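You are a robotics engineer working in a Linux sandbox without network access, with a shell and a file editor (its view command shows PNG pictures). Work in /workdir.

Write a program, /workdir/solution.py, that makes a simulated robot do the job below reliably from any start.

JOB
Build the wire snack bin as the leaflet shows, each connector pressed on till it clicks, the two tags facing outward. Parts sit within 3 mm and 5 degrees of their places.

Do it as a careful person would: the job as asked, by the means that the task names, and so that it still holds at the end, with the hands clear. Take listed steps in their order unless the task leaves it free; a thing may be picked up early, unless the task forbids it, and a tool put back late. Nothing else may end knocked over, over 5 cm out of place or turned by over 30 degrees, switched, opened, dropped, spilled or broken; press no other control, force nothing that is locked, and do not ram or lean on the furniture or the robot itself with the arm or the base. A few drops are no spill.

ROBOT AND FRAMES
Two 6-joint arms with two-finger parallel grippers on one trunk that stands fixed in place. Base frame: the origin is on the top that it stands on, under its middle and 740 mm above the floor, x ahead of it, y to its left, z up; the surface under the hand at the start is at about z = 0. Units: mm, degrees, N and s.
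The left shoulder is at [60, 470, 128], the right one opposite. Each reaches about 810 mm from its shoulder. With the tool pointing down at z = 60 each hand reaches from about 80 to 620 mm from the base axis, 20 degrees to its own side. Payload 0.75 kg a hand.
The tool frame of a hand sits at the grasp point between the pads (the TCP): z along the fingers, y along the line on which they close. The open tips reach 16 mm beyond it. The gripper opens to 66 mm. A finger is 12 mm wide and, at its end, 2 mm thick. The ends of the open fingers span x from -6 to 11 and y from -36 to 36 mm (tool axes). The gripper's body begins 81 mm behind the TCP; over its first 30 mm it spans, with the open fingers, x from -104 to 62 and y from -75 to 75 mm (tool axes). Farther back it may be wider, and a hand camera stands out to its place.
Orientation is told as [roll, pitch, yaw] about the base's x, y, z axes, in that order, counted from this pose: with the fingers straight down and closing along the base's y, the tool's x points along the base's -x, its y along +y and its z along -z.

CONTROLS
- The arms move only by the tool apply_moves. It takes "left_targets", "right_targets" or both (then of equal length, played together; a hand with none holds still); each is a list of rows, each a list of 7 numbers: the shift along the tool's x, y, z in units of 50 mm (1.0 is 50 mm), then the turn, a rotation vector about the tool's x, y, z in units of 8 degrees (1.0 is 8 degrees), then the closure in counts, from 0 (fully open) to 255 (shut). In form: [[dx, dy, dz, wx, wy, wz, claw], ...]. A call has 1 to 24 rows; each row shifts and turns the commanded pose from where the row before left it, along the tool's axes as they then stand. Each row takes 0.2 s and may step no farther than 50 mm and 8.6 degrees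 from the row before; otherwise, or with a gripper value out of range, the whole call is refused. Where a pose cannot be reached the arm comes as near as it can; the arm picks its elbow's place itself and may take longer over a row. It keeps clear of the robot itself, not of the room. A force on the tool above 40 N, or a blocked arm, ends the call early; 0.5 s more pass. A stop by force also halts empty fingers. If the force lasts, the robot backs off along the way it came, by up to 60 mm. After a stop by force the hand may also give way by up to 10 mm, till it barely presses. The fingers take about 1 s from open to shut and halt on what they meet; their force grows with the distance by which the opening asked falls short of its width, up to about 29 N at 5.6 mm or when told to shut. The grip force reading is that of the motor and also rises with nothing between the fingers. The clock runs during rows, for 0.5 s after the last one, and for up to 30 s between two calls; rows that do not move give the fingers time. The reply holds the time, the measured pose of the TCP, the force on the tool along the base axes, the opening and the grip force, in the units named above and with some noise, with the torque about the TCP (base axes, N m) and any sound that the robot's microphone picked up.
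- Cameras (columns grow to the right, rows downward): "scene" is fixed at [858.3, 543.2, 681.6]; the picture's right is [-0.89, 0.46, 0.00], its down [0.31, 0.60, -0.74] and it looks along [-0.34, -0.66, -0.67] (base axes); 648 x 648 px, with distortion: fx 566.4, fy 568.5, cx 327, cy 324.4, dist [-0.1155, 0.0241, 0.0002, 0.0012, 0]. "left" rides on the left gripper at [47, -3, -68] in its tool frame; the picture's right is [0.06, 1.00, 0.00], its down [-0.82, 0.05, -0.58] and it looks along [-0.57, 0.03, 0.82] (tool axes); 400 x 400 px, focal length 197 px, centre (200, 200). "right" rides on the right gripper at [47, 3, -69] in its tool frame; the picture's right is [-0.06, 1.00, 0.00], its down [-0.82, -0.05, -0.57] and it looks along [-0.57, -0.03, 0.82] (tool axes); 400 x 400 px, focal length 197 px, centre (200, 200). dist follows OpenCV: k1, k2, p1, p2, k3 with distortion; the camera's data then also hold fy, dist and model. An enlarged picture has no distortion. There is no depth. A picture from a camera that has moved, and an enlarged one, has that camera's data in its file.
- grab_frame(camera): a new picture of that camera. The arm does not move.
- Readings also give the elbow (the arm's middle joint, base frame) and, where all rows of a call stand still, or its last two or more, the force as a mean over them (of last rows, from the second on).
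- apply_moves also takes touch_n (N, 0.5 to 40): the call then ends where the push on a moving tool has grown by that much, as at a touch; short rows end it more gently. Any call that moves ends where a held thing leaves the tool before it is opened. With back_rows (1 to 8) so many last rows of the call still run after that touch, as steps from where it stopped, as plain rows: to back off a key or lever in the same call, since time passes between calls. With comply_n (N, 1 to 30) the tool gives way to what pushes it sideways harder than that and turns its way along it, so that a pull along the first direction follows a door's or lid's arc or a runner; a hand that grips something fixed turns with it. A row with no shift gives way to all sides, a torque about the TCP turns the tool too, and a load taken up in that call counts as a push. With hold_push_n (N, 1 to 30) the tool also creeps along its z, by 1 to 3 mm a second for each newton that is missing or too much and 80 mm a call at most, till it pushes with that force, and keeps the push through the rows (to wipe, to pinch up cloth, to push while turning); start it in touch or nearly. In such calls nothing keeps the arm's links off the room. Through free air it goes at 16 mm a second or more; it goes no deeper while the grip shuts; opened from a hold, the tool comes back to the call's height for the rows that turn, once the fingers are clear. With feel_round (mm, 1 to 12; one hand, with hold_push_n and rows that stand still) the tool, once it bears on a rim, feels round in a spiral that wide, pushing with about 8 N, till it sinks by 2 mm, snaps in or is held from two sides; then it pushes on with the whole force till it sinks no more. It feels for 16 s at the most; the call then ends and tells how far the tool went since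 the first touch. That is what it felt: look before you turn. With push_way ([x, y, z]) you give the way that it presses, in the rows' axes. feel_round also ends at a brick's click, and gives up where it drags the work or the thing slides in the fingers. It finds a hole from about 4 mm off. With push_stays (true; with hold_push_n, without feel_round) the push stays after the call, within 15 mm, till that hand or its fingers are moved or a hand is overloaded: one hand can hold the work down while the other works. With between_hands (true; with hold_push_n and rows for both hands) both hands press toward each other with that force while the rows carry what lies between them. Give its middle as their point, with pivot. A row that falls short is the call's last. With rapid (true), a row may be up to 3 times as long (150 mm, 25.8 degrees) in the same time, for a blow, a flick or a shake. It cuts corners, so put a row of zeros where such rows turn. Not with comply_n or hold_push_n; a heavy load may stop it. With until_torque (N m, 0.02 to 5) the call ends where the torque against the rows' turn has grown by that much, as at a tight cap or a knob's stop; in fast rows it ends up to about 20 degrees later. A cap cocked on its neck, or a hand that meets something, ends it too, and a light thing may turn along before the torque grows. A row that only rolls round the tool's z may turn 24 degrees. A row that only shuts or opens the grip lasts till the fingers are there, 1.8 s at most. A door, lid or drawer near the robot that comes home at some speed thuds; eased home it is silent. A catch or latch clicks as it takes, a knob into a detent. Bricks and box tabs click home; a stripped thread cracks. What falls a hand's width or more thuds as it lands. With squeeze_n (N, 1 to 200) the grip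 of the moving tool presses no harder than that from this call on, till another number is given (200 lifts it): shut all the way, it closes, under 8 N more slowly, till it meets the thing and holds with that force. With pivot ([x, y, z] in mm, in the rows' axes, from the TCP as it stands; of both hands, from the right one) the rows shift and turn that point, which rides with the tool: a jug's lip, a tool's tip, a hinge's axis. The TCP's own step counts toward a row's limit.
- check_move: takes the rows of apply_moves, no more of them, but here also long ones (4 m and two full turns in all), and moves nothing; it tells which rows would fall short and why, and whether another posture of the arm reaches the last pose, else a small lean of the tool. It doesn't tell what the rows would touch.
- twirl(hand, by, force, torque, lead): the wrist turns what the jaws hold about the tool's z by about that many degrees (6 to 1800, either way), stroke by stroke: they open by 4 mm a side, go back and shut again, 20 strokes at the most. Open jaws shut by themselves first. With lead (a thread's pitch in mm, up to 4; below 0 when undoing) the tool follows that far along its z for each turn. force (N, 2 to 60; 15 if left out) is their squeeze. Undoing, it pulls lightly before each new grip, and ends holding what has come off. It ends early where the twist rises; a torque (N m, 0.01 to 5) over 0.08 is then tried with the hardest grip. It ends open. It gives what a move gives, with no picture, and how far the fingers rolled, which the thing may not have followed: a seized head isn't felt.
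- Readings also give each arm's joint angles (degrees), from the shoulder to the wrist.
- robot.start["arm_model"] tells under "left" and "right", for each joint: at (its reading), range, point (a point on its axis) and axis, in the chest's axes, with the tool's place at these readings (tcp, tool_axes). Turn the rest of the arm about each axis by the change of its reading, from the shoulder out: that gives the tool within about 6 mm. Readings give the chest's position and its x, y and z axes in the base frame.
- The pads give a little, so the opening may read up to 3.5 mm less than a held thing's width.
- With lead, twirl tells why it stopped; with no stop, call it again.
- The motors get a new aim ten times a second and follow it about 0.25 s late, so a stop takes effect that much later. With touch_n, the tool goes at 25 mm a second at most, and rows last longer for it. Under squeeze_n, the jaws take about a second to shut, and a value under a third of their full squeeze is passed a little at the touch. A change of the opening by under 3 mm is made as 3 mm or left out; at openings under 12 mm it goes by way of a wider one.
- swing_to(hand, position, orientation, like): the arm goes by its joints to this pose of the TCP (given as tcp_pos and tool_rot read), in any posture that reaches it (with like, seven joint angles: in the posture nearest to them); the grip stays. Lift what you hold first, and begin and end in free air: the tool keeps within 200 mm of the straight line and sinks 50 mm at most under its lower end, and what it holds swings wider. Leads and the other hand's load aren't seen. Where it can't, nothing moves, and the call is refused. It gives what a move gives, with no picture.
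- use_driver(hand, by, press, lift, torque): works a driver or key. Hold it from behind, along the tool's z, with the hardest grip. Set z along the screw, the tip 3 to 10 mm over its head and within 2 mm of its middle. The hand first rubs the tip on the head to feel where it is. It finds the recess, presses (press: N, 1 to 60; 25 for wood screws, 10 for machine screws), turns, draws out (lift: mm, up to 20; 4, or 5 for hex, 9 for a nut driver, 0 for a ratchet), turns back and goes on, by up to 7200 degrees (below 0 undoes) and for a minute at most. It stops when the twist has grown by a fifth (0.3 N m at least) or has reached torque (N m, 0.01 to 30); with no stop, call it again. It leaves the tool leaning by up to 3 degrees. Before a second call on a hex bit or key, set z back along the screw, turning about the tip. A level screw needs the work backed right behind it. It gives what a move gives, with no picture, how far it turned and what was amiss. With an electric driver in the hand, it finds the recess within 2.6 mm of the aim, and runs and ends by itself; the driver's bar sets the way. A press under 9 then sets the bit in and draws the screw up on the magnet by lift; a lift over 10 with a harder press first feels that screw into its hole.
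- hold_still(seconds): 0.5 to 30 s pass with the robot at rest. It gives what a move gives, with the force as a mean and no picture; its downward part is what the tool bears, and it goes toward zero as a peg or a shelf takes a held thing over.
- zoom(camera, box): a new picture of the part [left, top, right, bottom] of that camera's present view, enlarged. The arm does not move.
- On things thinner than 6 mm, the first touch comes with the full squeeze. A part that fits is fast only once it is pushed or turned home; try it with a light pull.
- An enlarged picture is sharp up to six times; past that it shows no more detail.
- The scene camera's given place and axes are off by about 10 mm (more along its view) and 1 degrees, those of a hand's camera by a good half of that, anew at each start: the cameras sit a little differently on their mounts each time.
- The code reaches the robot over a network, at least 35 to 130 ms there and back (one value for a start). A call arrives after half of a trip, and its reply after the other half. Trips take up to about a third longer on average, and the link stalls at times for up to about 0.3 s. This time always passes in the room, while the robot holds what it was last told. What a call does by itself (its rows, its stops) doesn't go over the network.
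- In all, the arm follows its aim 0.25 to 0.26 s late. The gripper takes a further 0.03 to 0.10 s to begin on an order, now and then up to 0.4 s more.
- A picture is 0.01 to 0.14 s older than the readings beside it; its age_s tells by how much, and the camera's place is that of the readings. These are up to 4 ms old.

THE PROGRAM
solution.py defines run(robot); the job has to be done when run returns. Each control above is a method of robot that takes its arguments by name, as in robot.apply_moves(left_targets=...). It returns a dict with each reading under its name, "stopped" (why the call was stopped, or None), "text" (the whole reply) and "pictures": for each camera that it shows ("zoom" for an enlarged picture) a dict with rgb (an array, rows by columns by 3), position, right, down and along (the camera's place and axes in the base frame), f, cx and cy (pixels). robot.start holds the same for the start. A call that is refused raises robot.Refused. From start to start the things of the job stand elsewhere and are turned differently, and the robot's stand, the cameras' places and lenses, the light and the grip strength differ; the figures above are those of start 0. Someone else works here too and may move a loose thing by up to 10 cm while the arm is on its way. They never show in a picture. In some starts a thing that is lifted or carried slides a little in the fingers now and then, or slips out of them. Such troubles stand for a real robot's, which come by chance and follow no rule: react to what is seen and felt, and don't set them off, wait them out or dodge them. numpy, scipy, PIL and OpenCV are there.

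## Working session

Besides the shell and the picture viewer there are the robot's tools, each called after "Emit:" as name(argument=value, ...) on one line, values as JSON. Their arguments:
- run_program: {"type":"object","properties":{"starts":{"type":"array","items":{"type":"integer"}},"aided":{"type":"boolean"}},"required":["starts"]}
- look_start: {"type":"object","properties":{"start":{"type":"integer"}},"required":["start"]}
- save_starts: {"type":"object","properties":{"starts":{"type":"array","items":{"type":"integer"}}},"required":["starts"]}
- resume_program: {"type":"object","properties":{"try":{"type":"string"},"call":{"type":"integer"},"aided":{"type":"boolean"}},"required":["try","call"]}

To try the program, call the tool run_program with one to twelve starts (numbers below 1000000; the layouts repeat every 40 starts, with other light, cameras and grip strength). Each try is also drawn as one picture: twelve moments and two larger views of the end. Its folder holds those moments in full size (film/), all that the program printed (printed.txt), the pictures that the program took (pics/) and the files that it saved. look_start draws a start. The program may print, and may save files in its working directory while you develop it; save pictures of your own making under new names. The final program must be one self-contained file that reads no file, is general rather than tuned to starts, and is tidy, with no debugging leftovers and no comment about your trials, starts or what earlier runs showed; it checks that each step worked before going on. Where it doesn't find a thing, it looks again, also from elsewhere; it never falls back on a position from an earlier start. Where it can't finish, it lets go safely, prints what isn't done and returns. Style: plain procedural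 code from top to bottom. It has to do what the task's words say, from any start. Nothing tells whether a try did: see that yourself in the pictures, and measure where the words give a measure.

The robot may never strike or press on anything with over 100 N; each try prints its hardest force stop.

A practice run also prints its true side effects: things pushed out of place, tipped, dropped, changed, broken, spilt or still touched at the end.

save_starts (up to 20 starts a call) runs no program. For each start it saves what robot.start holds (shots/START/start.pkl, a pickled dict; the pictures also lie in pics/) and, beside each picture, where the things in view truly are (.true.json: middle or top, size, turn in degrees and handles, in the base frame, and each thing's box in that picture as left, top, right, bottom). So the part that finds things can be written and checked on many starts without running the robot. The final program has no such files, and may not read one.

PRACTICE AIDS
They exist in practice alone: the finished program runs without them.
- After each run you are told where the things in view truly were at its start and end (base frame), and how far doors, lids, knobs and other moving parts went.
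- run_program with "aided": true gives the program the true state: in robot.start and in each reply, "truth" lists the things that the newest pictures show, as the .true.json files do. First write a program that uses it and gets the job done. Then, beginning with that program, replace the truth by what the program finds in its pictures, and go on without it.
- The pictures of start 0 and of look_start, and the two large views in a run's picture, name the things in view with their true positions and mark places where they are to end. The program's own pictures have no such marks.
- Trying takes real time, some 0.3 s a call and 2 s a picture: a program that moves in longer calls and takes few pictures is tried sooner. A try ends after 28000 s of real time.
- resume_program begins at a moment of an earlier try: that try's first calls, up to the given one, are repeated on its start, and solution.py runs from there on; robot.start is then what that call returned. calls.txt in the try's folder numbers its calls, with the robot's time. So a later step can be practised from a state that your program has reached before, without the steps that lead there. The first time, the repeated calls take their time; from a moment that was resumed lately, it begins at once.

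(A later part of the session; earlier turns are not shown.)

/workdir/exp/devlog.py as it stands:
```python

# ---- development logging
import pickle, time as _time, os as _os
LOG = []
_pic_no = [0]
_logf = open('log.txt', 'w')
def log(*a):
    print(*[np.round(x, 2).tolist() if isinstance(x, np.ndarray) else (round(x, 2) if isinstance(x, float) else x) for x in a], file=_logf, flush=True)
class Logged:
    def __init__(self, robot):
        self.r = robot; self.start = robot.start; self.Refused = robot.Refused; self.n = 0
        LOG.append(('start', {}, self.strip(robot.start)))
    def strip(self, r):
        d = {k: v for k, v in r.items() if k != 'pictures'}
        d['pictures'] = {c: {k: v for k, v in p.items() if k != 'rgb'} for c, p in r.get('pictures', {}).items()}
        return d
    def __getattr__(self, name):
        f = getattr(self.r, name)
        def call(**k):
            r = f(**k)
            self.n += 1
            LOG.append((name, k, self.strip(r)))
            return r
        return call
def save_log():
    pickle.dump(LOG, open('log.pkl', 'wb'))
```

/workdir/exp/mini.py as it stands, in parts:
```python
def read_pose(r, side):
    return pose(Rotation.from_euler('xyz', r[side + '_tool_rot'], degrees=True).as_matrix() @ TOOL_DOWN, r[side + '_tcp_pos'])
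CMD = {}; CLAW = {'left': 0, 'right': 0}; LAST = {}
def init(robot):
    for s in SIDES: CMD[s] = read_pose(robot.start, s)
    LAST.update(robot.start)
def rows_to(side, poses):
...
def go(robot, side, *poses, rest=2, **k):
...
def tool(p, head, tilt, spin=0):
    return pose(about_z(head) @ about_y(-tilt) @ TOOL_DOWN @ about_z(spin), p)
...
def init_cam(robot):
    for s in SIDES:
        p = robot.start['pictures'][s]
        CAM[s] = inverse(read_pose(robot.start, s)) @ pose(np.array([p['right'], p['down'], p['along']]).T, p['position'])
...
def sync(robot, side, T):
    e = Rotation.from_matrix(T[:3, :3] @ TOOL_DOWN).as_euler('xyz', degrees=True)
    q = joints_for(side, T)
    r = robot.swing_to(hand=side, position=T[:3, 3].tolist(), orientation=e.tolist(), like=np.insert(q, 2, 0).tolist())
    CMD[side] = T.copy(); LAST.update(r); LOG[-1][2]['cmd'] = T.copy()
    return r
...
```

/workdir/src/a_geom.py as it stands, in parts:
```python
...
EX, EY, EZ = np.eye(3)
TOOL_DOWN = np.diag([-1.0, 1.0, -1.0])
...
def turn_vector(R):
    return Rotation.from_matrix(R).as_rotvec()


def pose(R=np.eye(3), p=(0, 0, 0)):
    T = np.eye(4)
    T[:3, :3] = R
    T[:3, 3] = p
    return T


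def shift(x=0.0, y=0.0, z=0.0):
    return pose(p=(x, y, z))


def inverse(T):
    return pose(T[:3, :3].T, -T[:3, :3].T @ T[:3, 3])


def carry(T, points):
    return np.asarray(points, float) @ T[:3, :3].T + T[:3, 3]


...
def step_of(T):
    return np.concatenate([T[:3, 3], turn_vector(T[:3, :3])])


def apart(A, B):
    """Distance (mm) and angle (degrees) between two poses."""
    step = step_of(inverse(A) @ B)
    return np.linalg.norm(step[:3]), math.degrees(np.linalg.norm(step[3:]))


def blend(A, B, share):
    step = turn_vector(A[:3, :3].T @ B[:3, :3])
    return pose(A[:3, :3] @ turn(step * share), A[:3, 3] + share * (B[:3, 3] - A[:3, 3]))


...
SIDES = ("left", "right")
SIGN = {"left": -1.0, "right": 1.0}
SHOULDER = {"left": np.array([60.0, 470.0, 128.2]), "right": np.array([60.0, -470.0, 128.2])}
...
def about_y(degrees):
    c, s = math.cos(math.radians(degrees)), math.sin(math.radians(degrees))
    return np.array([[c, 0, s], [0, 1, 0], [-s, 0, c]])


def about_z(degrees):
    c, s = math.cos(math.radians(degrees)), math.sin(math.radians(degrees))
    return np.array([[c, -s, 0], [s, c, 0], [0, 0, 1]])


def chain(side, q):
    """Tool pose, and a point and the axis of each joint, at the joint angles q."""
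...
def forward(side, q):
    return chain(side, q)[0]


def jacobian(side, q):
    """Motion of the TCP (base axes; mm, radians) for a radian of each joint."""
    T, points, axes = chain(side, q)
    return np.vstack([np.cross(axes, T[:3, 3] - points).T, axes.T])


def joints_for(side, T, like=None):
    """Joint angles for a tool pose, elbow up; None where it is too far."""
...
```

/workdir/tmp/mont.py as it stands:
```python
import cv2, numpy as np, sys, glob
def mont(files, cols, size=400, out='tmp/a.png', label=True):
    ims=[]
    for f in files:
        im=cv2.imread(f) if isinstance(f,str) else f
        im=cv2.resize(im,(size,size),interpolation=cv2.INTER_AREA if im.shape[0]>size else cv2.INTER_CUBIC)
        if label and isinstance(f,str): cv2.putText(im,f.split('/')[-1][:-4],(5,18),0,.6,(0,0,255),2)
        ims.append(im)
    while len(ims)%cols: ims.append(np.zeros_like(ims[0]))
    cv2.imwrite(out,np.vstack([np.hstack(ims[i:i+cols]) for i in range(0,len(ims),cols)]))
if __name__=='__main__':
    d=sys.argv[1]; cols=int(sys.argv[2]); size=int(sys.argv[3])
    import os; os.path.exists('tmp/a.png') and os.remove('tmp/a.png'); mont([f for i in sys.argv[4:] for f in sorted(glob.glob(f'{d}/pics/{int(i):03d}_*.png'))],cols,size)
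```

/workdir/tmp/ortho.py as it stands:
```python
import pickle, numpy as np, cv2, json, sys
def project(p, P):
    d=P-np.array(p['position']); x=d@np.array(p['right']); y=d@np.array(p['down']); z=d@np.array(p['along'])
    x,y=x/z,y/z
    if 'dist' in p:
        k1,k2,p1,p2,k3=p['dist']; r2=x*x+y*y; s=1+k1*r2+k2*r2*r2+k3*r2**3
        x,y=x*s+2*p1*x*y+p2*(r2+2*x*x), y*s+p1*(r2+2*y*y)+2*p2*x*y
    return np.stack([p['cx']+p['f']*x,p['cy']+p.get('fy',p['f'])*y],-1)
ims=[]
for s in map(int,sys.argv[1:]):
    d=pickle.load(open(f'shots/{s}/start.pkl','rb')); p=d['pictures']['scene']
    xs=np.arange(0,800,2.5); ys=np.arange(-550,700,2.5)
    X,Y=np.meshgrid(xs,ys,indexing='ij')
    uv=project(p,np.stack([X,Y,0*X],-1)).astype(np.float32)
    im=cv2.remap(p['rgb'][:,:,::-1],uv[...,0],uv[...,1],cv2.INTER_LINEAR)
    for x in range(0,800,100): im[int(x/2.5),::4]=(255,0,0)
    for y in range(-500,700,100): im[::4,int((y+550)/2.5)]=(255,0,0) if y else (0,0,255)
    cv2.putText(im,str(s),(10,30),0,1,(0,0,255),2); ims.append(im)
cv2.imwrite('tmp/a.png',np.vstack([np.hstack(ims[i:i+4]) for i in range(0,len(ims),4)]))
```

```bash
cd /workdir; python3 tmp/mont.py runs/006_start18 3 420 94 101 109 117 124 131; cat tmp/leaf.py; cat tmp/k2.py; sed -n 1,60p tmp/k1.py
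```

```text
import pickle, numpy as np, cv2, json, sys
sys.argv=['x']
exec(open('tmp/ortho.py').read().split('ims=[]')[0])
cen={0:(200,20),1:(250,60),2:(180,190),3:(260,310),4:(190,250),5:(215,280),6:(230,190),7:(230,220),8:(260,260),9:(200,270),10:(260,100),11:(190,180),12:(220,210),13:(190,150),14:(260,150),15:(190,230),16:(260,90),17:(290,280),18:(240,150),19:(220,160)}
ims=[]
for s in range(20):
    d=pickle.load(open(f'shots/{s}/start.pkl','rb')); p=d['pictures']['scene']
    xs=cen[s][0]+np.arange(-90,90,.6); ys=cen[s][1]+np.arange(-250,80,.7)
    X,Y=np.meshgrid(xs,ys,indexing='ij')
    uv=project(p,np.stack([X,Y,0*X],-1)).astype(np.float32)
    im=cv2.remap(p['rgb'][:,:,::-1],uv[...,0],uv[...,1],cv2.INTER_CUBIC)
    h=cv2.cvtColor(im,cv2.COLOR_BGR2HSV).astype(float); h[...,1]=np.clip(h[...,1]*1.8,0,255); h[...,2]=np.clip(h[...,2]*1.3,0,255)
    im=cv2.cvtColor(h.astype(np.uint8),cv2.COLOR_HSV2BGR)
    cv2.putText(im,str(s),(10,30),0,1,(0,0,255),2); ims.append(im)
cv2.imwrite('tmp/a.png',np.vstack([np.hstack(ims[i:i+4]) for i in range(0,len(ims),4)]))
exec(open('tmp/k0.py').read().split('for run in')[0])
rows=[]
for run,lo in (('runs/006_start18',4),('runs/007_start18',12)):
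    L=pickle.load(open(run+'/log.pkl','rb')); s='right'
    for name,k,r in L[lo:]:
        if name=='apply_moves' and 'right_targets' in k and r.get('cmd') is not None and 'right_mean force' in r:
            q=joints_for(s,read_pose(r,s)); qc=joints_for(s,r['cmd'])
            if q is None or qc is None: continue
            J=jacobian(s,q); J[:3]/=1000; tau=J.T@np.r_[r['right_mean force'],r['right_wrist_torque']]
            rows.append(np.r_[np.radians(q-qc),tau,gravity(s,q)])
A=np.array(rows); print(len(A))
for j in range(6):
    X=np.c_[A[:,6+j],A[:,12+j],np.ones(len(A))]; x=np.linalg.lstsq(X,A[:,j],rcond=None)[0]
    print(j,'K',1/x[0],'sag deg/Nm',np.degrees(x[1]),'const',np.degrees(x[2]),'res',np.degrees((X@x-A[:,j]).std()),'tau range',A[:,6+j].min(),A[:,6+j].max(),'g',A[:,12+j].min(),A[:,12+j].max())
print(np.c_[np.degrees(A[-26:-2:2,:6]),A[-26:-2:2,6:12]])
exec(open('tmp/k0.py').read().split('for run in')[0])
for run in sys.argv[1:]:
  O=pickle.load(open(run+'/fits.pkl','rb'))
  for side in SIDES:
    D=[o for o in O if o['side']==side]
    Ts=[read_pose(o['r'],side) for o in D]
    mounts=np.array([step_of(inverse(T)@o['C']) for T,o in zip(Ts,D)]); mount=nudge(mounts.mean(0))
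    true=[o['F']@inverse(o['M']) for o in D]
    for src,TT in (('tcp',Ts),('cam',[o['C']@inverse(mount) for o in D])):
      Q=np.array([joints_for(side,T) for T in TT]); G=np.array([gravity(side,q) for q in Q])
      for mask in ((1,0),(1,1)):
        def res(x,prior=True):
            out=[]
            for q,g,C in zip(Q,G,true):
                T=forward(side,q+mask[0]*x[:6]+mask[1]*x[6:12]*g)@nudge(x[18:24]*[1,1,1,.01745,.01745,.01745])@mount
                e=step_of(inverse(T)@nudge([x[24],x[25],x[26],0,0,0])@D[0]['F']@pose(about_z(x[27]))@inverse(D[0]['F'])@C); e[3:]=np.degrees(e[3:])*4; out.append(e)
            return np.r_[np.ravel(out),x*np.r_[[.05]*18,[.02]*6,.6,.6,.1,.6]] if prior else np.array(out)*[1,1,1,.25,.25,.25]
        x=least_squares(res,np.zeros(28),loss='soft_l1',f_scale=.3).x; r=res(x,False); bad=np.abs(r).max(1)>2
        print(run[-7:],side,src,mask,'res',r[~bad].std(0).round(3).tolist(),'bad',[(D[i]['i'],int(D[i]['n'])) for i in np.where(bad)[0]])
    print('     off',x[:6],'grav',x[6:12],'mount',x[18:24],'floor',x[24:])
    print('   nominal mount',mounts.mean(0)[:3],np.degrees(mounts.mean(0)[3:]))
```

View /workdir/tmp/a.png

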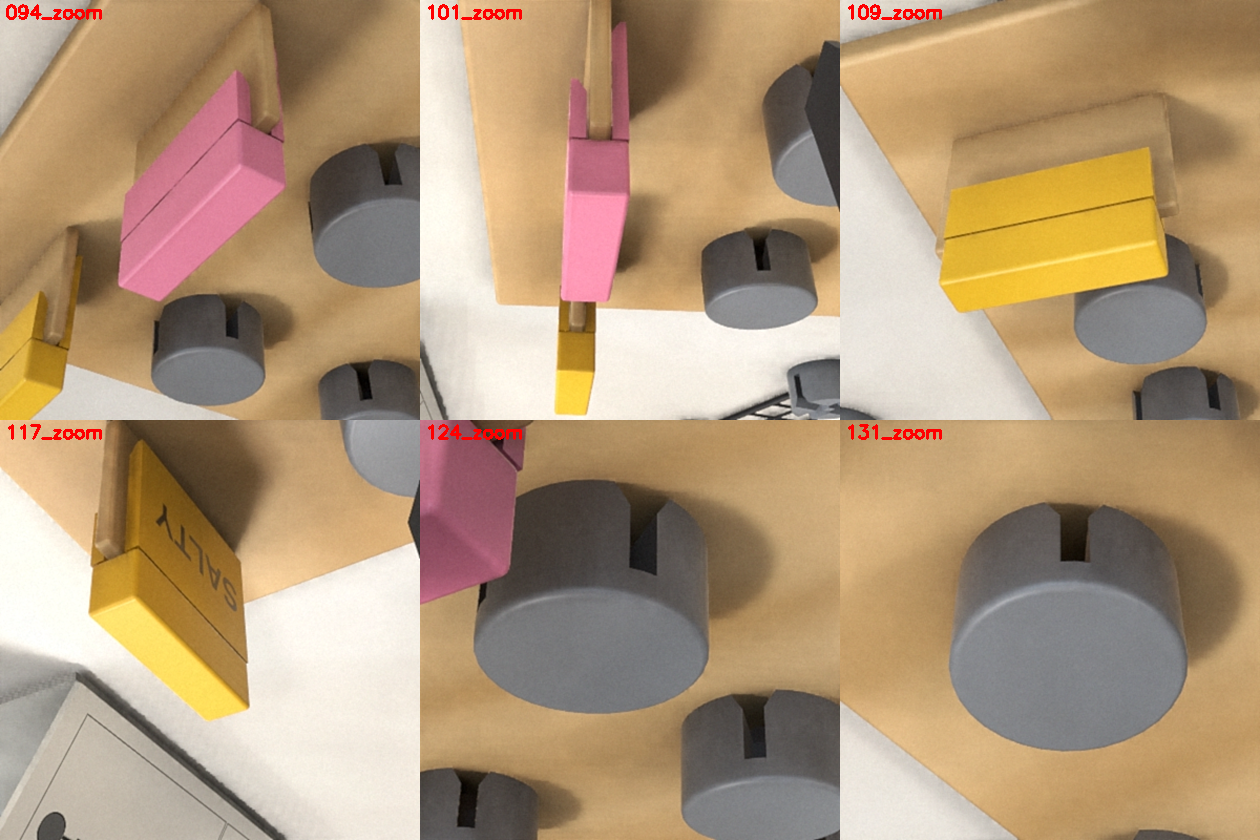

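```bash
cd /workdir; cat > exp/e5.py <<'EOF'

def run(robot):
    robot = Logged(robot); init(robot); init_cam(robot)
    try:
        for s in SIDES:
            up = CMD[s].copy(); up[2, 3] = 300
            go(robot, s, up)
        for P in ([480, 110, 200], [430, 250, 200]):
            q0 = {}
            for s in SIDES:
                T = tool([P[0], -SIGN[s] * P[1], P[2]], SIGN[s] * 70, 30); sync(robot, s, T); q0[s] = joints_for(s, T)
            amp = np.array([.8, 1.8, 1.0, .8, .8, .8])
            seq = [2, 1] + list(np.linspace(1, -1, 13)[1:]) + ['w', 'w'] + list(np.linspace(-1, 1, 13)[1:]) + [0, 'w']
            for a in seq:
                if a == 'w':
                    r = robot.hold_still(seconds=5)
                else:
                    rows = {s + '_targets': rows_to(s, [forward(s, q0[s] + a * amp)])[:3] for s in SIDES}
                    n = max(len(v) for v in rows.values()) + 2
                    r = robot.apply_moves(**{k: v + [[0] * 7] * (n - len(v)) for k, v in rows.items()})
                LOG[-1][2]['cmds'] = {s: CMD[s].copy() for s in SIDES}; LOG[-1][2]['a'] = a
        log(r['text'])
        r = robot.grab_frame(camera='left'); log({k: v for k, v in r['pictures']['left'].items() if k != 'rgb'}, list(r.keys()))
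    finally:
        save_log()
EOF
cat src/a_geom.py exp/devlog.py exp/mini.py exp/e5.py > solution.py
```

```text
(no output)
```

Emit:
run_program(starts=[18,5])

```text
start 18: the program ran to its end; ended at 110 s after 67 calls; force stops 0; side effects: none; picture: runs/009_start18/film.png
truly, at the start (base frame, mm): wire bin floor middle [515.0, -6.0, 10.0], turned -113.0 degrees; wire grid middle [598.0, -281.0, 67.0], turned 87.0 degrees; wire grid middle [561.0, -279.0, 67.0], turned 87.0 degrees; wire grid middle [524.0, -277.0, 67.0], turned 87.0 degrees; wire grid middle [487.0, -274.0, 67.0], turned 87.0 degrees; wire grid middle [450.0, -272.0, 67.0], turned 87.0 degrees; wire grid middle [413.0, -270.0, 67.0], turned 87.0 degrees; wire grid middle [376.0, -268.0, 67.0], turned 87.0 degrees; sweet tag middle [375.0, 355.0, 36.0], turned 90.0 degrees; salty tag middle [375.0, 265.0, 36.0], turned 90.0 degrees; slotted connector middle [581.0, 234.0, 19.0], turned -106.0 degrees; slotted connector middle [575.0, 350.0, 19.0], turned 115.0 degrees; slotted connector middle [505.0, 270.0, 19.0], turned 140.0 degrees; slotted connector middle [505.0, 350.0, 19.0], turned 165.0 degrees; slotted connector middle [435.0, 270.0, 19.0], turned -170.0 degrees; slotted connector middle [435.0, 350.0, 19.0], turned -145.0 degrees
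truly, at the end (base frame, mm): wire bin floor middle [515.0, -6.0, 10.0], turned -113.0 degrees; wire grid middle [598.0, -281.0, 67.0], turned 87.0 degrees; wire grid middle [561.0, -279.0, 67.0], turned 87.0 degrees; wire grid middle [524.0, -277.0, 67.0], turned 87.0 degrees; wire grid middle [487.0, -274.0, 67.0], turned 87.0 degrees; wire grid middle [450.0, -272.0, 67.0], turned 87.0 degrees; wire grid middle [413.0, -270.0, 67.0], turned 87.0 degrees; wire grid middle [376.0, -268.0, 67.0], turned 87.0 degrees; sweet tag middle [375.0, 355.0, 36.0], turned 90.0 degrees; salty tag middle [375.0, 265.0, 36.0], turned 90.0 degrees; slotted connector middle [581.0, 234.0, 19.0], turned -106.0 degrees; slotted connector middle [575.0, 350.0, 19.0], turned 115.0 degrees; slotted connector middle [505.0, 270.0, 19.0], turned 140.0 degrees; slotted connector middle [505.0, 350.0, 19.0], turned 165.0 degrees; slotted connector middle [435.0, 270.0, 19.0], turned -170.0 degrees; slotted connector middle [435.0, 350.0, 19.0], turned -145.0 degrees

start 5: the program ran to its end; ended at 110 s after 67 calls; force stops 0; side effects: none; picture: runs/009_start5/film.png
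truly, at the start (base frame, mm): wire bin floor middle [518.0, 65.0, 10.0], turned -93.0 degrees; wire grid middle [624.0, -240.0, 67.0], turned 100.0 degrees; wire grid middle [587.0, -247.0, 67.0], turned 100.0 degrees; wire grid middle [551.0, -253.0, 67.0], turned 100.0 degrees; wire grid middle [514.0, -259.0, 67.0], turned 100.0 degrees; wire grid middle [478.0, -266.0, 67.0], turned 100.0 degrees; wire grid middle [441.0, -272.0, 67.0], turned 100.0 degrees; wire grid middle [405.0, -278.0, 67.0], turned 100.0 degrees; sweet tag middle [421.0, 400.0, 36.0], turned 94.0 degrees; salty tag middle [449.0, 351.0, 14.0], turned -83.0 degrees; slotted connector middle [645.0, 348.0, 19.0], turned 57.0 degrees; slotted connector middle [621.0, 408.0, 19.0], turned 119.0 degrees; slotted connector middle [556.0, 324.0, 19.0], turned 144.0 degrees; slotted connector middle [539.0, 445.0, 19.0], turned -105.0 degrees; slotted connector middle [487.0, 319.0, 19.0], turned -167.0 degrees; slotted connector middle [481.0, 399.0, 19.0], turned -141.0 degrees
truly, at the end (base frame, mm): wire bin floor middle [518.0, 65.0, 10.0], turned -93.0 degrees; wire grid middle [624.0, -240.0, 67.0], turned 100.0 degrees; wire grid middle [587.0, -247.0, 67.0], turned 100.0 degrees; wire grid middle [551.0, -253.0, 67.0], turned 100.0 degrees; wire grid middle [514.0, -259.0, 67.0], turned 100.0 degrees; wire grid middle [478.0, -266.0, 67.0], turned 100.0 degrees; wire grid middle [441.0, -272.0, 67.0], turned 100.0 degrees; wire grid middle [405.0, -278.0, 67.0], turned 100.0 degrees; sweet tag middle [421.0, 400.0, 36.0], turned 94.0 degrees; salty tag middle [449.0, 351.0, 14.0], turned -83.0 degrees; slotted connector middle [645.0, 348.0, 19.0], turned 57.0 degrees; slotted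 connector middle [621.0, 408.0, 19.0], turned 119.0 degrees; slotted connector middle [556.0, 324.0, 19.0], turned 144.0 degrees; slotted connector middle [539.0, 445.0, 19.0], turned -105.0 degrees; slotted connector middle [487.0, 319.0, 19.0], turned -167.0 degrees; slotted connector middle [481.0, 399.0, 19.0], turned -141.0 degrees
```

```bash
cd /workdir; cat runs/009_start18/log.txt; cat > tmp/k3.py <<'EOF'
import pickle
exec(open('src/a_geom.py').read()); exec(open('exp/mini.py').read())
import matplotlib; matplotlib.use('Agg'); import matplotlib.pyplot as plt
fig,ax=plt.subplots(4,6,figsize=(16,9))
for row,(run,s) in enumerate([(r,s) for r in('runs/009_start18','runs/009_start5') for s in SIDES]):
    L=[l[2] for l in pickle.load(open(run+'/log.pkl','rb')) if 'cmds' in l[2]]
    for part in (L[:len(L)//2],L[len(L)//2:]):
        c=np.array([joints_for(s,r['cmds'][s]) for r in part]); q=np.array([joints_for(s,read_pose(r,s)) for r in part]); qq=np.array([np.delete(r[s+'_joint angles'],2) for r in part])
        for j in range(6):
            c0=c[-1,j]; ax[row,j].plot(c[1:,j]-c0,q[1:,j]-c0,'.-'); ax[row,j].grid(True)
        print((q-qq).mean(0).round(2),(q-qq).std(0).round(3))
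plt.tight_layout(); plt.savefig('tmp/a.png',dpi=80)
EOF
rm -f tmp/a.png; python3 tmp/k3.py
```

```text
time: 109.4
left_tcp_pos: [428.2, 250.5, 186.0]
left_tool_rot: [-1.8, -28.4, -69.3]
left_ft_force: [0.7, -0.1, 0.7]
left_mean force: [1.0, -0.44, -0.99]
left_wrist_torque: [-0.01, 0.03, -0.03]
left_gripper_width: 66.0
left_finger_force: 0.0
left_joint angles: [20.7, 2.2, 0.0, 100.1, 25.3, 61.9, -58.1]
left_elbow: [126.0, 444.8, 426.1]
right_tcp_pos: [428.0, -249.9, 185.9]
right_tool_rot: [2.1, -28.5, 69.1]
right_ft_force: [0.8, 0.1, -0.8]
right_mean force: [0.52, 0.28, -1.2]
right_wrist_torque: [0.03, -0.01, 0.01]
right_gripper_width: 66.0
right_finger_force: 0.1
right_joint angles: [20.7, 2.2, 0.0, 100.1, 25.5, 62.0, -57.9]
right_elbow: [126.1, -445.0, 425.9]
chest position: [0.1, 0.0, 128.2]
chest axes: [[1.0, 0.0, 0.0], [0.0, 1.0, 0.0], [0.0, 0.0, 1.0]]
{'position': array([401.4, 320.4, 223.2]), 'right': array([ 0.92  ,  0.3881, -0.0549]), 'down': array([ 0.2195, -0.3943,  0.8924]), 'along': array([ 0.3247, -0.833 , -0.448 ]), 'f': 197.0, 'cx': 200.0, 'cy': 200.0, 'age_s': 0.112} ['stopped', 'text', 'taken', 'pictures']Traceback (most recent call last):
  File "/workdir/tmp/k3.py", line 3, in <module>
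    import matplotlib; matplotlib.use('Agg'); import matplotlib.pyplot as plt
    ^^^^^^^^^^^^^^^^^
ModuleNotFoundError: No module named 'matplotlib'
```

```bash
cd /workdir; cat > tmp/plot.py <<'EOF'
import cv2, numpy as np
COL=[(200,0,0),(0,0,220),(0,150,0),(0,140,200),(160,0,160),(90,90,90)]
def panel(series,w=260,h=200,title='',lines=True):
    im=np.full((h,w,3),255,np.uint8); X=np.concatenate([np.asarray(s[0],float) for s in series]); Y=np.concatenate([np.asarray(s[1],float) for s in series])
    x0,x1,y0,y1=X.min(),X.max()+1e-9,Y.min(),Y.max()+1e-9
    f=lambda x,y:(int(8+(x-x0)/(x1-x0)*(w-16)),int(h-14-(y-y0)/(y1-y0)*(h-30)))
    if x0<0<x1: cv2.line(im,f(0,y0),f(0,y1),(200,200,200))
    if y0<0<y1: cv2.line(im,f(x0,0),f(x1,0),(200,200,200))
    for s,c in zip(series,COL*5):
        p=[f(x,y) for x,y in zip(*s)]
        for a,b in zip(p,p[1:]):
            if lines: cv2.line(im,a,b,c,1,cv2.LINE_AA)
        for a in p: cv2.circle(im,a,2,c,-1)
    cv2.putText(im,f'{title} y {y0:.2f}..{y1:.2f}',(2,11),0,.4,(0,0,0)); cv2.putText(im,f'x {x0:.2f}..{x1:.2f}',(2,h-2),0,.4,(0,0,0)); cv2.rectangle(im,(0,0),(w-1,h-1),(150,150,150))
    return im
def sheet(panels,cols,out='tmp/a.png'):
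    panels=list(panels)
    while len(panels)%cols: panels.append(np.zeros_like(panels[0]))
    cv2.imwrite(out,np.vstack([np.hstack(panels[i:i+cols]) for i in range(0,len(panels),cols)]))
EOF
cat > tmp/k3.py <<'EOF'
import pickle,sys
exec(open('src/a_geom.py').read()); exec(open('exp/mini.py').read())
sys.path.insert(0,'tmp'); from plot import *
P=[]
for row,(run,s) in enumerate([(r,s) for r in('runs/009_start18','runs/009_start5') for s in SIDES]):
    L=[l[2] for l in pickle.load(open(run+'/log.pkl','rb')) if 'cmds' in l[2]]; S=[[] for _ in range(6)]
    for part in (L[:len(L)//2],L[len(L)//2:]):
        c=np.array([joints_for(s,r['cmds'][s]) for r in part]); q=np.array([joints_for(s,read_pose(r,s)) for r in part]); qq=np.array([np.delete(r[s+'_joint angles'],2) for r in part])
        for j in range(6):
            c0=c[-1,j]; S[j].append((c[1:,j]-c0,q[1:,j]-c0))
        print((q-qq).mean(0).round(2),(q-qq).std(0).round(3))
    P+=[panel(x,230,200) for x in S]
sheet(P,6)
EOF
rm -f tmp/a.png; python3 tmp/k3.py
```

```text
[ 0.01 -0.11  0.16  0.04 -0.09  0.01] [0.037 0.044 0.07  0.058 0.055 0.067]
[-0.02 -0.08  0.14  0.07 -0.08 -0.01] [0.038 0.045 0.053 0.053 0.063 0.062]
[ 0.   -0.1   0.17  0.04 -0.1   0.01] [0.029 0.028 0.063 0.046 0.061 0.049]
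[ 0.   -0.08  0.14  0.05 -0.08 -0.01] [0.038 0.044 0.05  0.047 0.051 0.062]
[-0.01 -0.11  0.19  0.04 -0.12  0.  ] [0.029 0.051 0.071 0.041 0.065 0.044]
[-0.02 -0.07  0.15  0.07 -0.09 -0.03] [0.033 0.039 0.045 0.056 0.043 0.075]
[ 0.01 -0.11  0.18  0.04 -0.12 -0.01] [0.03  0.044 0.064 0.046 0.06  0.041]
[-0.   -0.08  0.14  0.06 -0.07  0.  ] [0.046 0.041 0.044 0.046 0.056 0.061]
```

View /workdir/tmp/a.png

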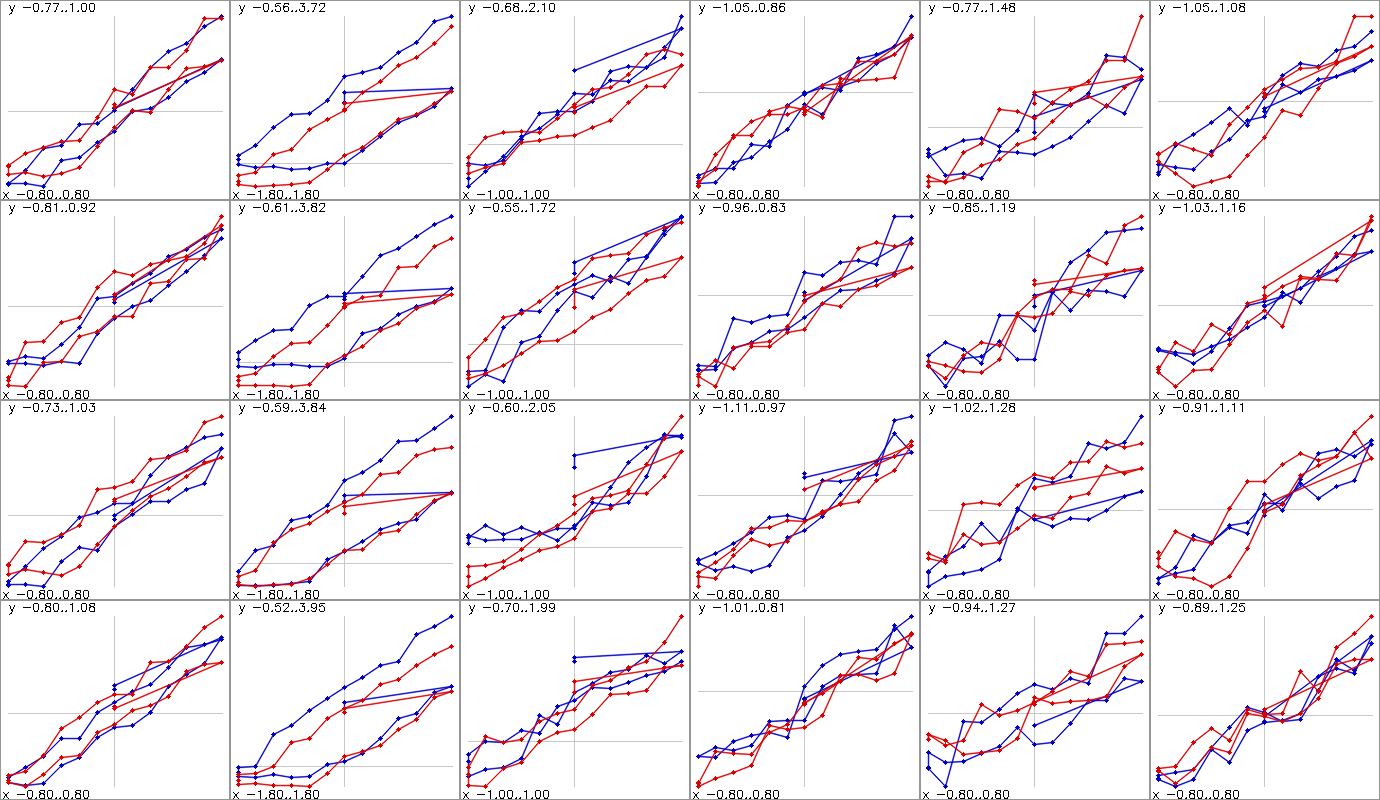

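```bash
cd /workdir; cat > exp/e5.py <<'EOF'

def run(robot):
    robot = Logged(robot); init(robot); init_cam(robot)
    try:
        for s in SIDES:
            up = CMD[s].copy(); up[2, 3] = 300
            go(robot, s, up)
        P = [480, 110, 200]
        q0 = {}
        for s in SIDES:
            T = tool([P[0], -SIGN[s] * P[1], P[2]], SIGN[s] * 70, 30); sync(robot, s, T); q0[s] = joints_for(s, T)
        amp = np.array([.8, 1.8, 1.0, .8, .8, .8])
        def step(a, tag, rest=2):
            rows = {s + '_targets': rows_to(s, [forward(s, q0[s] + a * amp)])[:3] for s in SIDES}
            n = max(len(v) for v in rows.values()) + rest
            r = robot.apply_moves(**{k: v + [[0] * 7] * (n - len(v)) for k, v in rows.items()})
            LOG[-1][2]['cmds'] = {s: CMD[s].copy() for s in SIDES}; LOG[-1][2]['a'] = tag
        step(-2, 'x'); 
        for i in range(14): step(0, 'zero')
        for i in range(14): step(0.01 * (i % 2), 'tiny')
        for i in range(14): step(-2, 'x'); step(0, 'rep')
        for i in range(30): step(0.03 * i, 'ramp')
    finally:
        save_log()
EOF
cat src/a_geom.py exp/devlog.py exp/mini.py exp/e5.py > solution.py
cat > tmp/k3.py <<'EOF'
import pickle,sys,glob
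exec(open('src/a_geom.py').read()); exec(open('exp/mini.py').read())
sys.path.insert(0,'tmp'); from plot import *
P=[]; run=sorted(glob.glob('runs/*'))[-1]
L=[l[2] for l in pickle.load(open(run+'/log.pkl','rb')) if 'cmds' in l[2]]
for tag in('zero','tiny','rep','ramp'):
    S=[[] for _ in range(7)]
    for s in SIDES:
        part=[r for r in L if r['a']==tag]
        c=np.array([joints_for(s,r['cmds'][s]) for r in part]); q=np.array([joints_for(s,read_pose(r,s)) for r in part])
        for j in range(6): S[j].append((np.arange(len(c)),q[:,j]-c[:,j]))
        e=np.array([read_pose(r,s)[:3,3]-r['cmds'][s][:3,3] for r in part]); print(tag,s,e.std(0).round(2),np.diff(e,axis=0).std(0).round(2))
    P+=[panel(x,230,170,tag) for x in S[:6]]
sheet(P,6)
EOF
```

```text
(no output)
```

Emit:
run_program(starts=[18])

```text
start 18: the program ran to its end; ended at 118 s after 91 calls; force stops 0; side effects: none; picture: runs/010_start18/film.png
truly, at the start (base frame, mm): wire bin floor middle [515.0, -6.0, 10.0], turned -113.0 degrees; wire grid middle [598.0, -281.0, 67.0], turned 87.0 degrees; wire grid middle [561.0, -279.0, 67.0], turned 87.0 degrees; wire grid middle [524.0, -277.0, 67.0], turned 87.0 degrees; wire grid middle [487.0, -274.0, 67.0], turned 87.0 degrees; wire grid middle [450.0, -272.0, 67.0], turned 87.0 degrees; wire grid middle [413.0, -270.0, 67.0], turned 87.0 degrees; wire grid middle [376.0, -268.0, 67.0], turned 87.0 degrees; sweet tag middle [375.0, 355.0, 36.0], turned 90.0 degrees; salty tag middle [375.0, 265.0, 36.0], turned 90.0 degrees; slotted connector middle [581.0, 234.0, 19.0], turned -106.0 degrees; slotted connector middle [575.0, 350.0, 19.0], turned 115.0 degrees; slotted connector middle [505.0, 270.0, 19.0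], turned 140.0 degrees; slotted connector middle [505.0, 350.0, 19.0], turned 165.0 degrees; slotted connector middle [435.0, 270.0, 19.0], turned -170.0 degrees; slotted connector middle [435.0, 350.0, 19.0], turned -145.0 degrees
truly, at the end (base frame, mm): wire bin floor middle [515.0, -6.0, 10.0], turned -113.0 degrees; wire grid middle [598.0, -281.0, 67.0], turned 87.0 degrees; wire grid middle [561.0, -279.0, 67.0], turned 87.0 degrees; wire grid middle [524.0, -277.0, 67.0], turned 87.0 degrees; wire grid middle [487.0, -274.0, 67.0], turned 87.0 degrees; wire grid middle [450.0, -272.0, 67.0], turned 87.0 degrees; wire grid middle [413.0, -270.0, 67.0], turned 87.0 degrees; sweet tag middle [375.0, 355.0, 36.0], turned 90.0 degrees; salty tag middle [375.0, 265.0, 36.0], turned 90.0 degrees; slotted connector middle [581.0, 234.0, 19.0], turned -106.0 degrees; slotted connector middle [575.0, 350.0, 19.0], turned 115.0 degrees; slotted connector middle [505.0, 270.0, 19.0], turned 140.0 degrees; slotted connector middle [505.0, 350.0, 19.0], turned 165.0 degrees; slotted connector middle [435.0, 270.0, 19.0], turned -170.0 degrees; slotted connector middle [435.0, 350.0, 19.0], turned -145.0 degrees; grid rack middle [487.0, -274.0, 16.0], turned 87.0 degrees
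```

```bash
cd /workdir; rm -f tmp/a.png; python3 tmp/k3.py
```

```text
zero left [0.2  0.12 0.87] [0.13 0.12 0.1 ]
zero right [0.31 0.18 1.05] [0.1  0.08 0.19]
tiny left [0.06 0.08 0.14] [0.09 0.08 0.23]
tiny right [0.28 0.13 0.83] [0.14 0.12 0.3 ]
rep left [0.93 0.93 1.11] [1.24 1.21 1.42]
rep right [1.1  0.85 1.31] [1.42 0.79 1.99]
ramp left [0.45 0.27 1.18] [0.41 0.29 0.89]
ramp right [0.46 0.48 0.65] [0.24 0.22 0.6 ]
```

View /workdir/tmp/a.png

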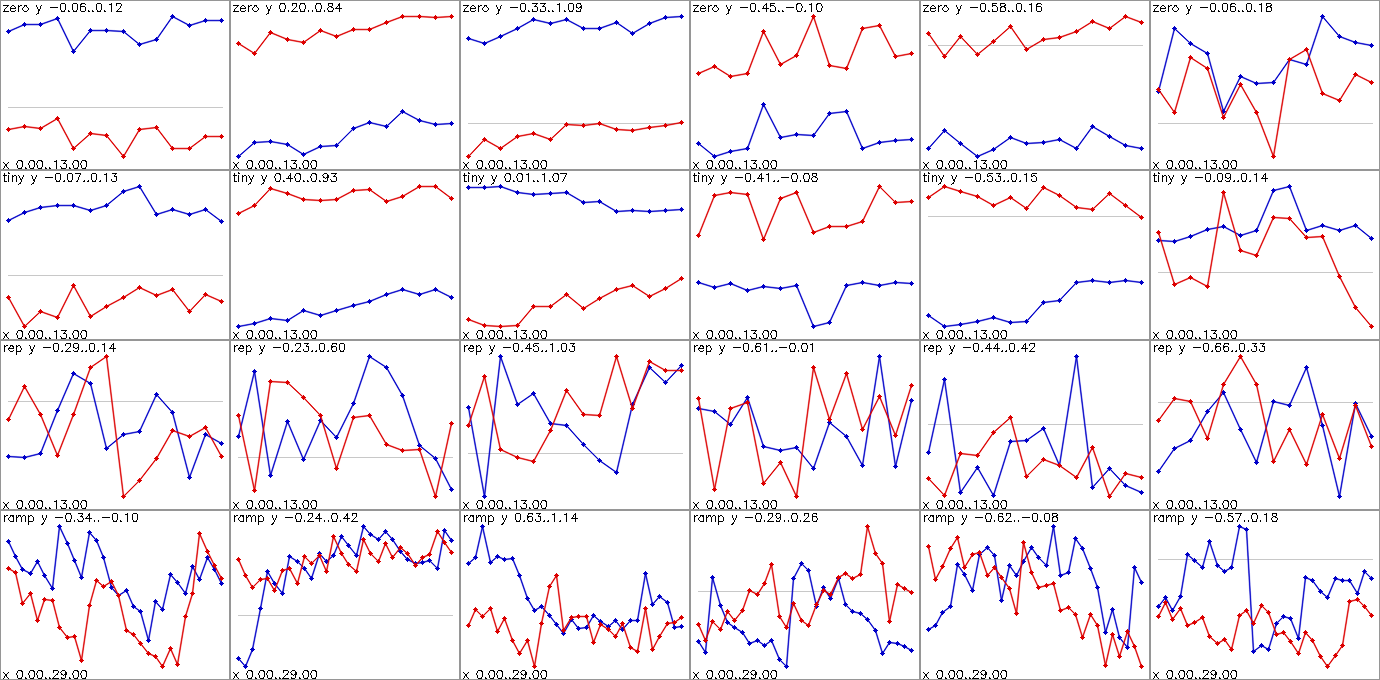

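```bash
cd /workdir; cat > src/c_arm.py <<'EOF'

# ------------------------------------------------------------------ moving the arms
# arm.q holds the true joint angles (reading plus calibrated offset), arm.aim the angles commanded.

STIFFNESS = np.radians([130.0, 250.0, 230.0, 70.0, 70.0, 70.0])  # N m for a degree
FULL_OPENING = 66.0


class Setback(Exception):
    """A step did not work; the text says what was amiss."""


def read_pose(reply, side):
    turned = Rotation.from_euler("xyz", reply[side + "_tool_rot"], degrees=True)
    return pose(turned.as_matrix() @ TOOL_DOWN, reply[side + "_tcp_pos"])


def camera_pose(picture):
    u, _, vt = np.linalg.svd(np.array([picture["right"], picture["down"], picture["along"]], float).T)
    return pose(u @ vt, picture["position"])


def new_arm(start, side):
    tool = read_pose(start, side)
    mount = inverse(tool) @ camera_pose(start["pictures"][side])
    read = joints_for(side, tool, np.delete(start[side + "_joint angles"], 2))
    return SimpleNamespace(side=side, offset=np.zeros(6), q=read, tool=tool, aim=read, slack=np.zeros(6),
                           told_mount=mount, mount=mount, opening=FULL_OPENING, width=FULL_OPENING,
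                           force=np.zeros(3), held=None, grip=None)


def take_in(room, reply):
    """Notes a reply's readings; what a hand holds goes with it."""
    for side, arm in room.arms.items():
        like = np.delete(reply[side + "_joint angles"], 2)
        read = joints_for(side, read_pose(reply, side), like)
        if read is None or np.abs(read - like).max() > 3:
            read = like
        arm.q = read + arm.offset
        arm.tool = forward(side, arm.q)
        arm.width = reply[side + "_gripper_width"]
        arm.force = np.array(reply.get(side + "_mean force", reply[side + "_ft_force"]))
        if arm.held is not None:
            arm.held.pose = arm.tool @ arm.grip
    room.clicks += "click" in reply["text"].lower()


def give(side, q):
    """How far each joint sags under the arm's weight, and how far friction lets it lag, in degrees."""
    sag = 0.0028 * np.linalg.norm((chain(side, q)[1][3] - SHOULDER[side])[:2])
    return np.array([0, sag, 0.45, 0, 0, 0]), np.array([0.15, 0.25 + 0.5 * sag, 0.27, 0.1, 0.15, 0.12])


def aim_for(arm, q, slack):
    sag, lag = give(arm.side, q)
    return q - arm.offset - sag + slack * lag


def strain(arm):
    """The part of the command that neither sag nor friction accounts for."""
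    return arm.aim - aim_for(arm, arm.q, arm.slack)


def resync(room, arm):
    """Makes the robot's commanded pose and ours the same again, where the arm now stands."""
    arm.aim, arm.slack = aim_for(arm, arm.q, 0), np.zeros(6)
    T = forward(arm.side, arm.aim)
    angles = Rotation.from_matrix(T[:3, :3] @ TOOL_DOWN).as_euler("xyz", degrees=True)
    try:
        take_in(room, room.robot.swing_to(hand=arm.side, position=T[:3, 3].tolist(), orientation=angles.tolist(),
                                          like=np.insert(arm.aim, 2, 0).tolist()))
    except room.robot.Refused:
        arm.aim = arm.q - arm.offset


def play(room, arm, aims, rest=1):
    """Sends the command through a list of joint angles, then lets `rest` rows pass."""
    claw = float(round(255 * (1 - arm.opening / FULL_OPENING)))
    rows, before, start = [], arm.q, arm.aim
    for aim in aims:
        last = forward(arm.side, arm.aim)
        far, wide = apart(last, forward(arm.side, aim))
        count = math.ceil(max(far / 38, wide / 7.5, np.abs(aim - arm.aim).max() / 8, 0.5))
        for q in np.linspace(arm.aim, aim, count + 1)[1:]:
            T = forward(arm.side, q)
            step = step_of(inverse(last) @ T)
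            rows.append([*(step[:3] / 50).tolist(), *(np.degrees(step[3:]) / 8).tolist(), claw])
            last = T
        arm.aim = aim
    rows += [[0.0] * 6 + [claw]] * rest
    for first in range(0, len(rows), 24):
        reply = room.robot.apply_moves(**{arm.side + "_targets": rows[first:first + 24]})
        take_in(room, reply)
        if reply["stopped"]:
            resync(room, arm)
            raise Setback(f"the {arm.side} arm was stopped: {reply['stopped']}")
    taken_up = (arm.aim - start) - (arm.q - before)
    arm.slack = np.clip(arm.slack + taken_up / give(arm.side, arm.q)[1], -1, 1)


def follow(room, arm, path, keep=1.0, rest=1):
    """Leads the arm through true joint angles, making up for sag and friction.
    With keep = 1 the error that is left over from the last move is made up for as well."""
    extra, slack, last, aims = keep * strain(arm), arm.slack, arm.q, []
    for q in path:
        way = q - last
        slack = slack + (np.sign(way) - slack) * np.minimum(np.abs(way) / 0.08, np.where(np.abs(way) > 1, 1, 0.75))
        aims.append(aim_for(arm, q, slack) + extra)
        last = q
    before = arm.q
    play(room, arm, aims, rest)
    arm.slack = np.where(np.abs(arm.q - before) > 0.5, slack, arm.slack)


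def line_to(arm, T):
    """Joint angles along the straight line from the tool's pose to T."""
    far, wide = apart(arm.tool, T)
    count = math.ceil(max(far / 20, wide / 6, 0.5))
    path = [joints_for(arm.side, blend(arm.tool, T, (i + 1) / count), arm.q) for i in range(count)]
    if any(q is None for q in path):
        raise Setback(f"the {arm.side} arm cannot reach that far")
    return path


def glide(room, arm, T, rest=1):
    path = line_to(arm, T)
    follow(room, arm, path, keep=1.0 if len(path) < 3 else 0.0, rest=rest)


def miss(arm, T, point):
    """From where the tool-frame `point` is to where it would be with the tool at T."""
    return carry(T, point) - carry(arm.tool, point)


def settle(room, arm, T, way, point=(0, 0, 0), across=0.6, along=2.0, tries=7):
    """Corrects the pose till the tool-frame `point` is within `across` mm of the line through its goal."""
    for _ in range(tries):
        off = miss(arm, T, point)
        if np.linalg.norm(np.cross(off, way)) < across and abs(off @ way) < along and apart(arm.tool, T)[1] < 0.6:
            return
        glide(room, arm, T)


def stretch(arm, since):
    """How far (base axes, mm) the command has run ahead of the tool since the strain was `since`."""
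    return jacobian(arm.side, arm.q)[:3] @ np.radians(strain(arm) - since)


def ease_to(room, arm, T, way, point=(0, 0, 0), step=3.0, near=0.7, limit=9.0):
    """Goes to T along `way` in short, corrected steps, till it is there or held up; gives the mm still to go."""
    free = strain(arm)
    for _ in range(int(miss(arm, T, point) @ way / step) + 9):
        left = miss(arm, T, point) @ way
        if left < near or np.linalg.norm(stretch(arm, free)) > limit:
            break
        glide(room, arm, shift(*(-way * max(left - step, 0))) @ T)
    return miss(arm, T, point) @ way


def relax(room, arm):
    """Takes the push off whatever the tool bears on."""
    play(room, arm, [aim_for(arm, arm.q, 0)])
    arm.slack = np.zeros(6)


def push(room, arm, T, force):
    """One step toward pushing with `force` (base axes, N), the tool turned as in T."""
    J = jacobian(arm.side, arm.q)
    lacking = force + arm.force
    lacking *= min(1.0, 5.0 / max(np.linalg.norm(lacking), 1e-6))
    twist = np.concatenate([np.zeros(3), turn_vector(T[:3, :3] @ arm.tool[:3, :3].T)])
    change = J[:3].T @ lacking / 1000 / STIFFNESS + 0.7 * np.degrees(np.linalg.solve(J, twist))
    play(room, arm, [arm.aim + change], rest=2)


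def set_fingers(room, arm, opening):
    rows = 2 + math.ceil(abs(opening - arm.width) / 13)
    arm.opening = opening
    play(room, arm, [], rest=rows)
EOF
cat > exp/devlog.py <<'EOF'

# ---- development logging
import pickle, time as _time, os as _os
LOG = []
_logf = open('log.txt', 'w')
_t0 = _time.time()
def _fmt(x):
    if isinstance(x, np.ndarray): return np.round(x, 1).tolist() if x.dtype.kind == 'f' else x.tolist()
    if isinstance(x, (float, np.floating)): return round(float(x), 2)
    if isinstance(x, (list, tuple)): return [_fmt(y) for y in x]
    return x
def log(*a):
    print(f'[{len(LOG)-1}|{_time.time()-_t0:.0f}|{_time.process_time():.0f}]', *[_fmt(x) for x in a], file=_logf, flush=True)
def brief(T):
    return np.round(np.r_[T[:3, 3], Rotation.from_matrix(T[:3, :3]).as_euler('xyz', degrees=True)], 1)
class Logged:
    def __init__(self, robot):
        self.r = robot; self.start = robot.start; self.Refused = robot.Refused
        LOG.append(('start', {}, self.strip(robot.start)))
    def strip(self, r):
        d = {k: v for k, v in r.items() if k != 'pictures'}
        d['pictures'] = {c: {k: v for k, v in p.items() if k != 'rgb'} for c, p in r.get('pictures', {}).items()}
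        return d
    def __getattr__(self, name):
        f = getattr(self.r, name)
        def call(**k):
            try: r = f(**k)
            except self.Refused as e:
                log('REFUSED', name, str(e)); raise
            LOG.append((name, k, self.strip(r)))
            if name not in ('zoom', 'grab_frame'):
                x = [l for l in r['text'].split('\n') if l and not l.startswith(('time', 'left_', 'right_', 'chest'))]
                if x: log('  TEXT', name, x)
            return r
        return call
def save_log():
    pickle.dump(LOG, open('log.pkl', 'wb'))
EOF
cat > exp/mini2.py <<'EOF'

def tool(p, head, tilt, spin=0):
    return pose(about_z(head) @ about_y(-tilt) @ TOOL_DOWN @ about_z(spin), p)
def goj(room, arm, T):
    q = joints_for(arm.side, T, arm.q); follow(room, arm, [q], keep=0)
def zoom_at(room, side, P, half):
    arm = room.arms[side]
    c = carry(inverse(arm.tool @ arm.mount), P); u = 200 + 197 * c[:2] / c[2]; h = max(34, 197 * half / np.linalg.norm(c))
    u = np.clip(u, h, 400 - h)
    return room.robot.zoom(camera=side, box=[int(u[0] - h), int(u[1] - h), int(u[0] + h), int(u[1] + h)])
def look_pose(arm, P, head, down, dist):
    R = about_z(head) @ about_y(-(90 - down - 35)) @ TOOL_DOWN
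    C = R @ arm.mount[:3, :3]
    return pose(R, np.array(P) - C[:, 2] * dist - R @ arm.mount[:3, 3])
def zoom_scene(room, P, half):
    robot = room.robot
    p = robot.start['pictures']['scene']; d = np.array(P) - p['position']
    x, y, z = d @ p['right'], d @ p['down'], d @ p['along']; x, y = x / z, y / z; s = 1 + p['dist'][0] * (x * x + y * y)
    u = np.array([p['cx'] + p['f'] * x * s, p['cy'] + p['fy'] * y * s]); h = max(54, p['f'] * half / z); u = np.clip(u, h, 648 - h)
    return robot.zoom(camera='scene', box=[int(u[0] - h), int(u[1] - h), int(u[0] + h), int(u[1] + h)])
def truth(r, name, P=None): return [(t['centre'], t['yaw'], t['tilt']) for t in r.get('truth', []) if name in t['name'] and (P is None or np.linalg.norm(np.array(t['centre']) - P) < 45)]
def begin18(robot):
    robot = Logged(robot)
    room = SimpleNamespace(robot=robot, arms={s: new_arm(robot.start, s) for s in SIDES}, clicks=0)
    room.arms['right'].offset = np.array([-0.23, -0.07, 0.15, 0.66, 0.0, -3.5])
    room.arms['left'].offset = np.array([-1.14, 0.01, -0.2, 3.23, -0.86, 0.])
    take_in(room, robot.start)
    return room
EOF
cat > exp/e6.py <<'EOF'

def run(robot):
    room = begin18(robot); L, R = room.arms['left'], room.arms['right']
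    try:
        for a in (L, R):
            resync(room, a); up = a.tool.copy(); up[2, 3] = 300; glide(room, a, up)
        B = pose(about_z(-113.45), [513.8, -6.8, 0])
        goj(room, L, look_pose(L, carry(B, [0, -62.5, 60]), -95, 30, 400))
        for k, (gx, gy, sx, tilt) in enumerate(((376, -268, 62.5, 30), (413, -270, -62.5, 40))):
            G = tool([gx, gy, 123], 87, tilt); R.opening = 22
            goj(room, R, shift(z=150) @ G); glide(room, R, shift(z=25) @ G); settle(room, R, shift(z=25) @ G, -EZ)
            log('ease', ease_to(room, R, G, -EZ, step=8), miss(R, G, np.zeros(3)))
            set_fingers(room, R, 0); log('grip', R.width, miss(R, G, np.zeros(3)))
            grip = inverse(R.tool) @ pose(about_z(87), [gx, gy, 123]); low = carry(grip, [0, 0, -114])
            ease_to(room, R, shift(z=28) @ R.tool, EZ, step=7); glide(room, R, shift(z=160) @ G)
            W = carry(B, [sx, -62.5, 118]); H = pose(about_z(66.55), W) @ inverse(grip)
            goj(room, R, shift(z=150) @ H); glide(room, R, shift(z=24) @ H); settle(room, R, shift(z=24) @ H, -EZ, low)
            r = zoom_scene(room, W - [0, 0, 50], 110); log('hover', miss(R, H, low), truth(r, 'grid', W - [0, 0, 40]), W - [0, 0, 56])
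            free = strain(R)
            for i in range(14):
                left = -miss(R, H, low)[2]
                glide(room, R, shift(z=max(left - 2.5, -1)) @ H, rest=2); log('down', miss(R, H, low), apart(R.tool, H)[1], stretch(R, free), R.force, R.slack)
                if np.linalg.norm(stretch(R, free)) > 8: break
            zoom_at(room, 'left', W - [0, 0, 70], 90)
            if -miss(R, H, low)[2] < 8:
                for f in (8, 12, 16, 20, 20):
                    push(room, R, H, -f * EZ); log('push', f, miss(R, H, low), apart(R.tool, H)[1], R.force, room.clicks)
                    if room.clicks: break
            relax(room, R); set_fingers(room, R, 22); glide(room, R, shift(z=40) @ R.tool); glide(room, R, shift(z=150) @ H)
            r = zoom_scene(room, W - [0, 0, 50], 110); log(truth(r, 'grid', W - [0, 0, 40]), truth(r, 'floor'))
    finally:
        save_log()
EOF
cat src/a_geom.py src/c_arm.py exp/devlog.py exp/mini2.py exp/e6.py > solution.py
```

```text
(no output)
```

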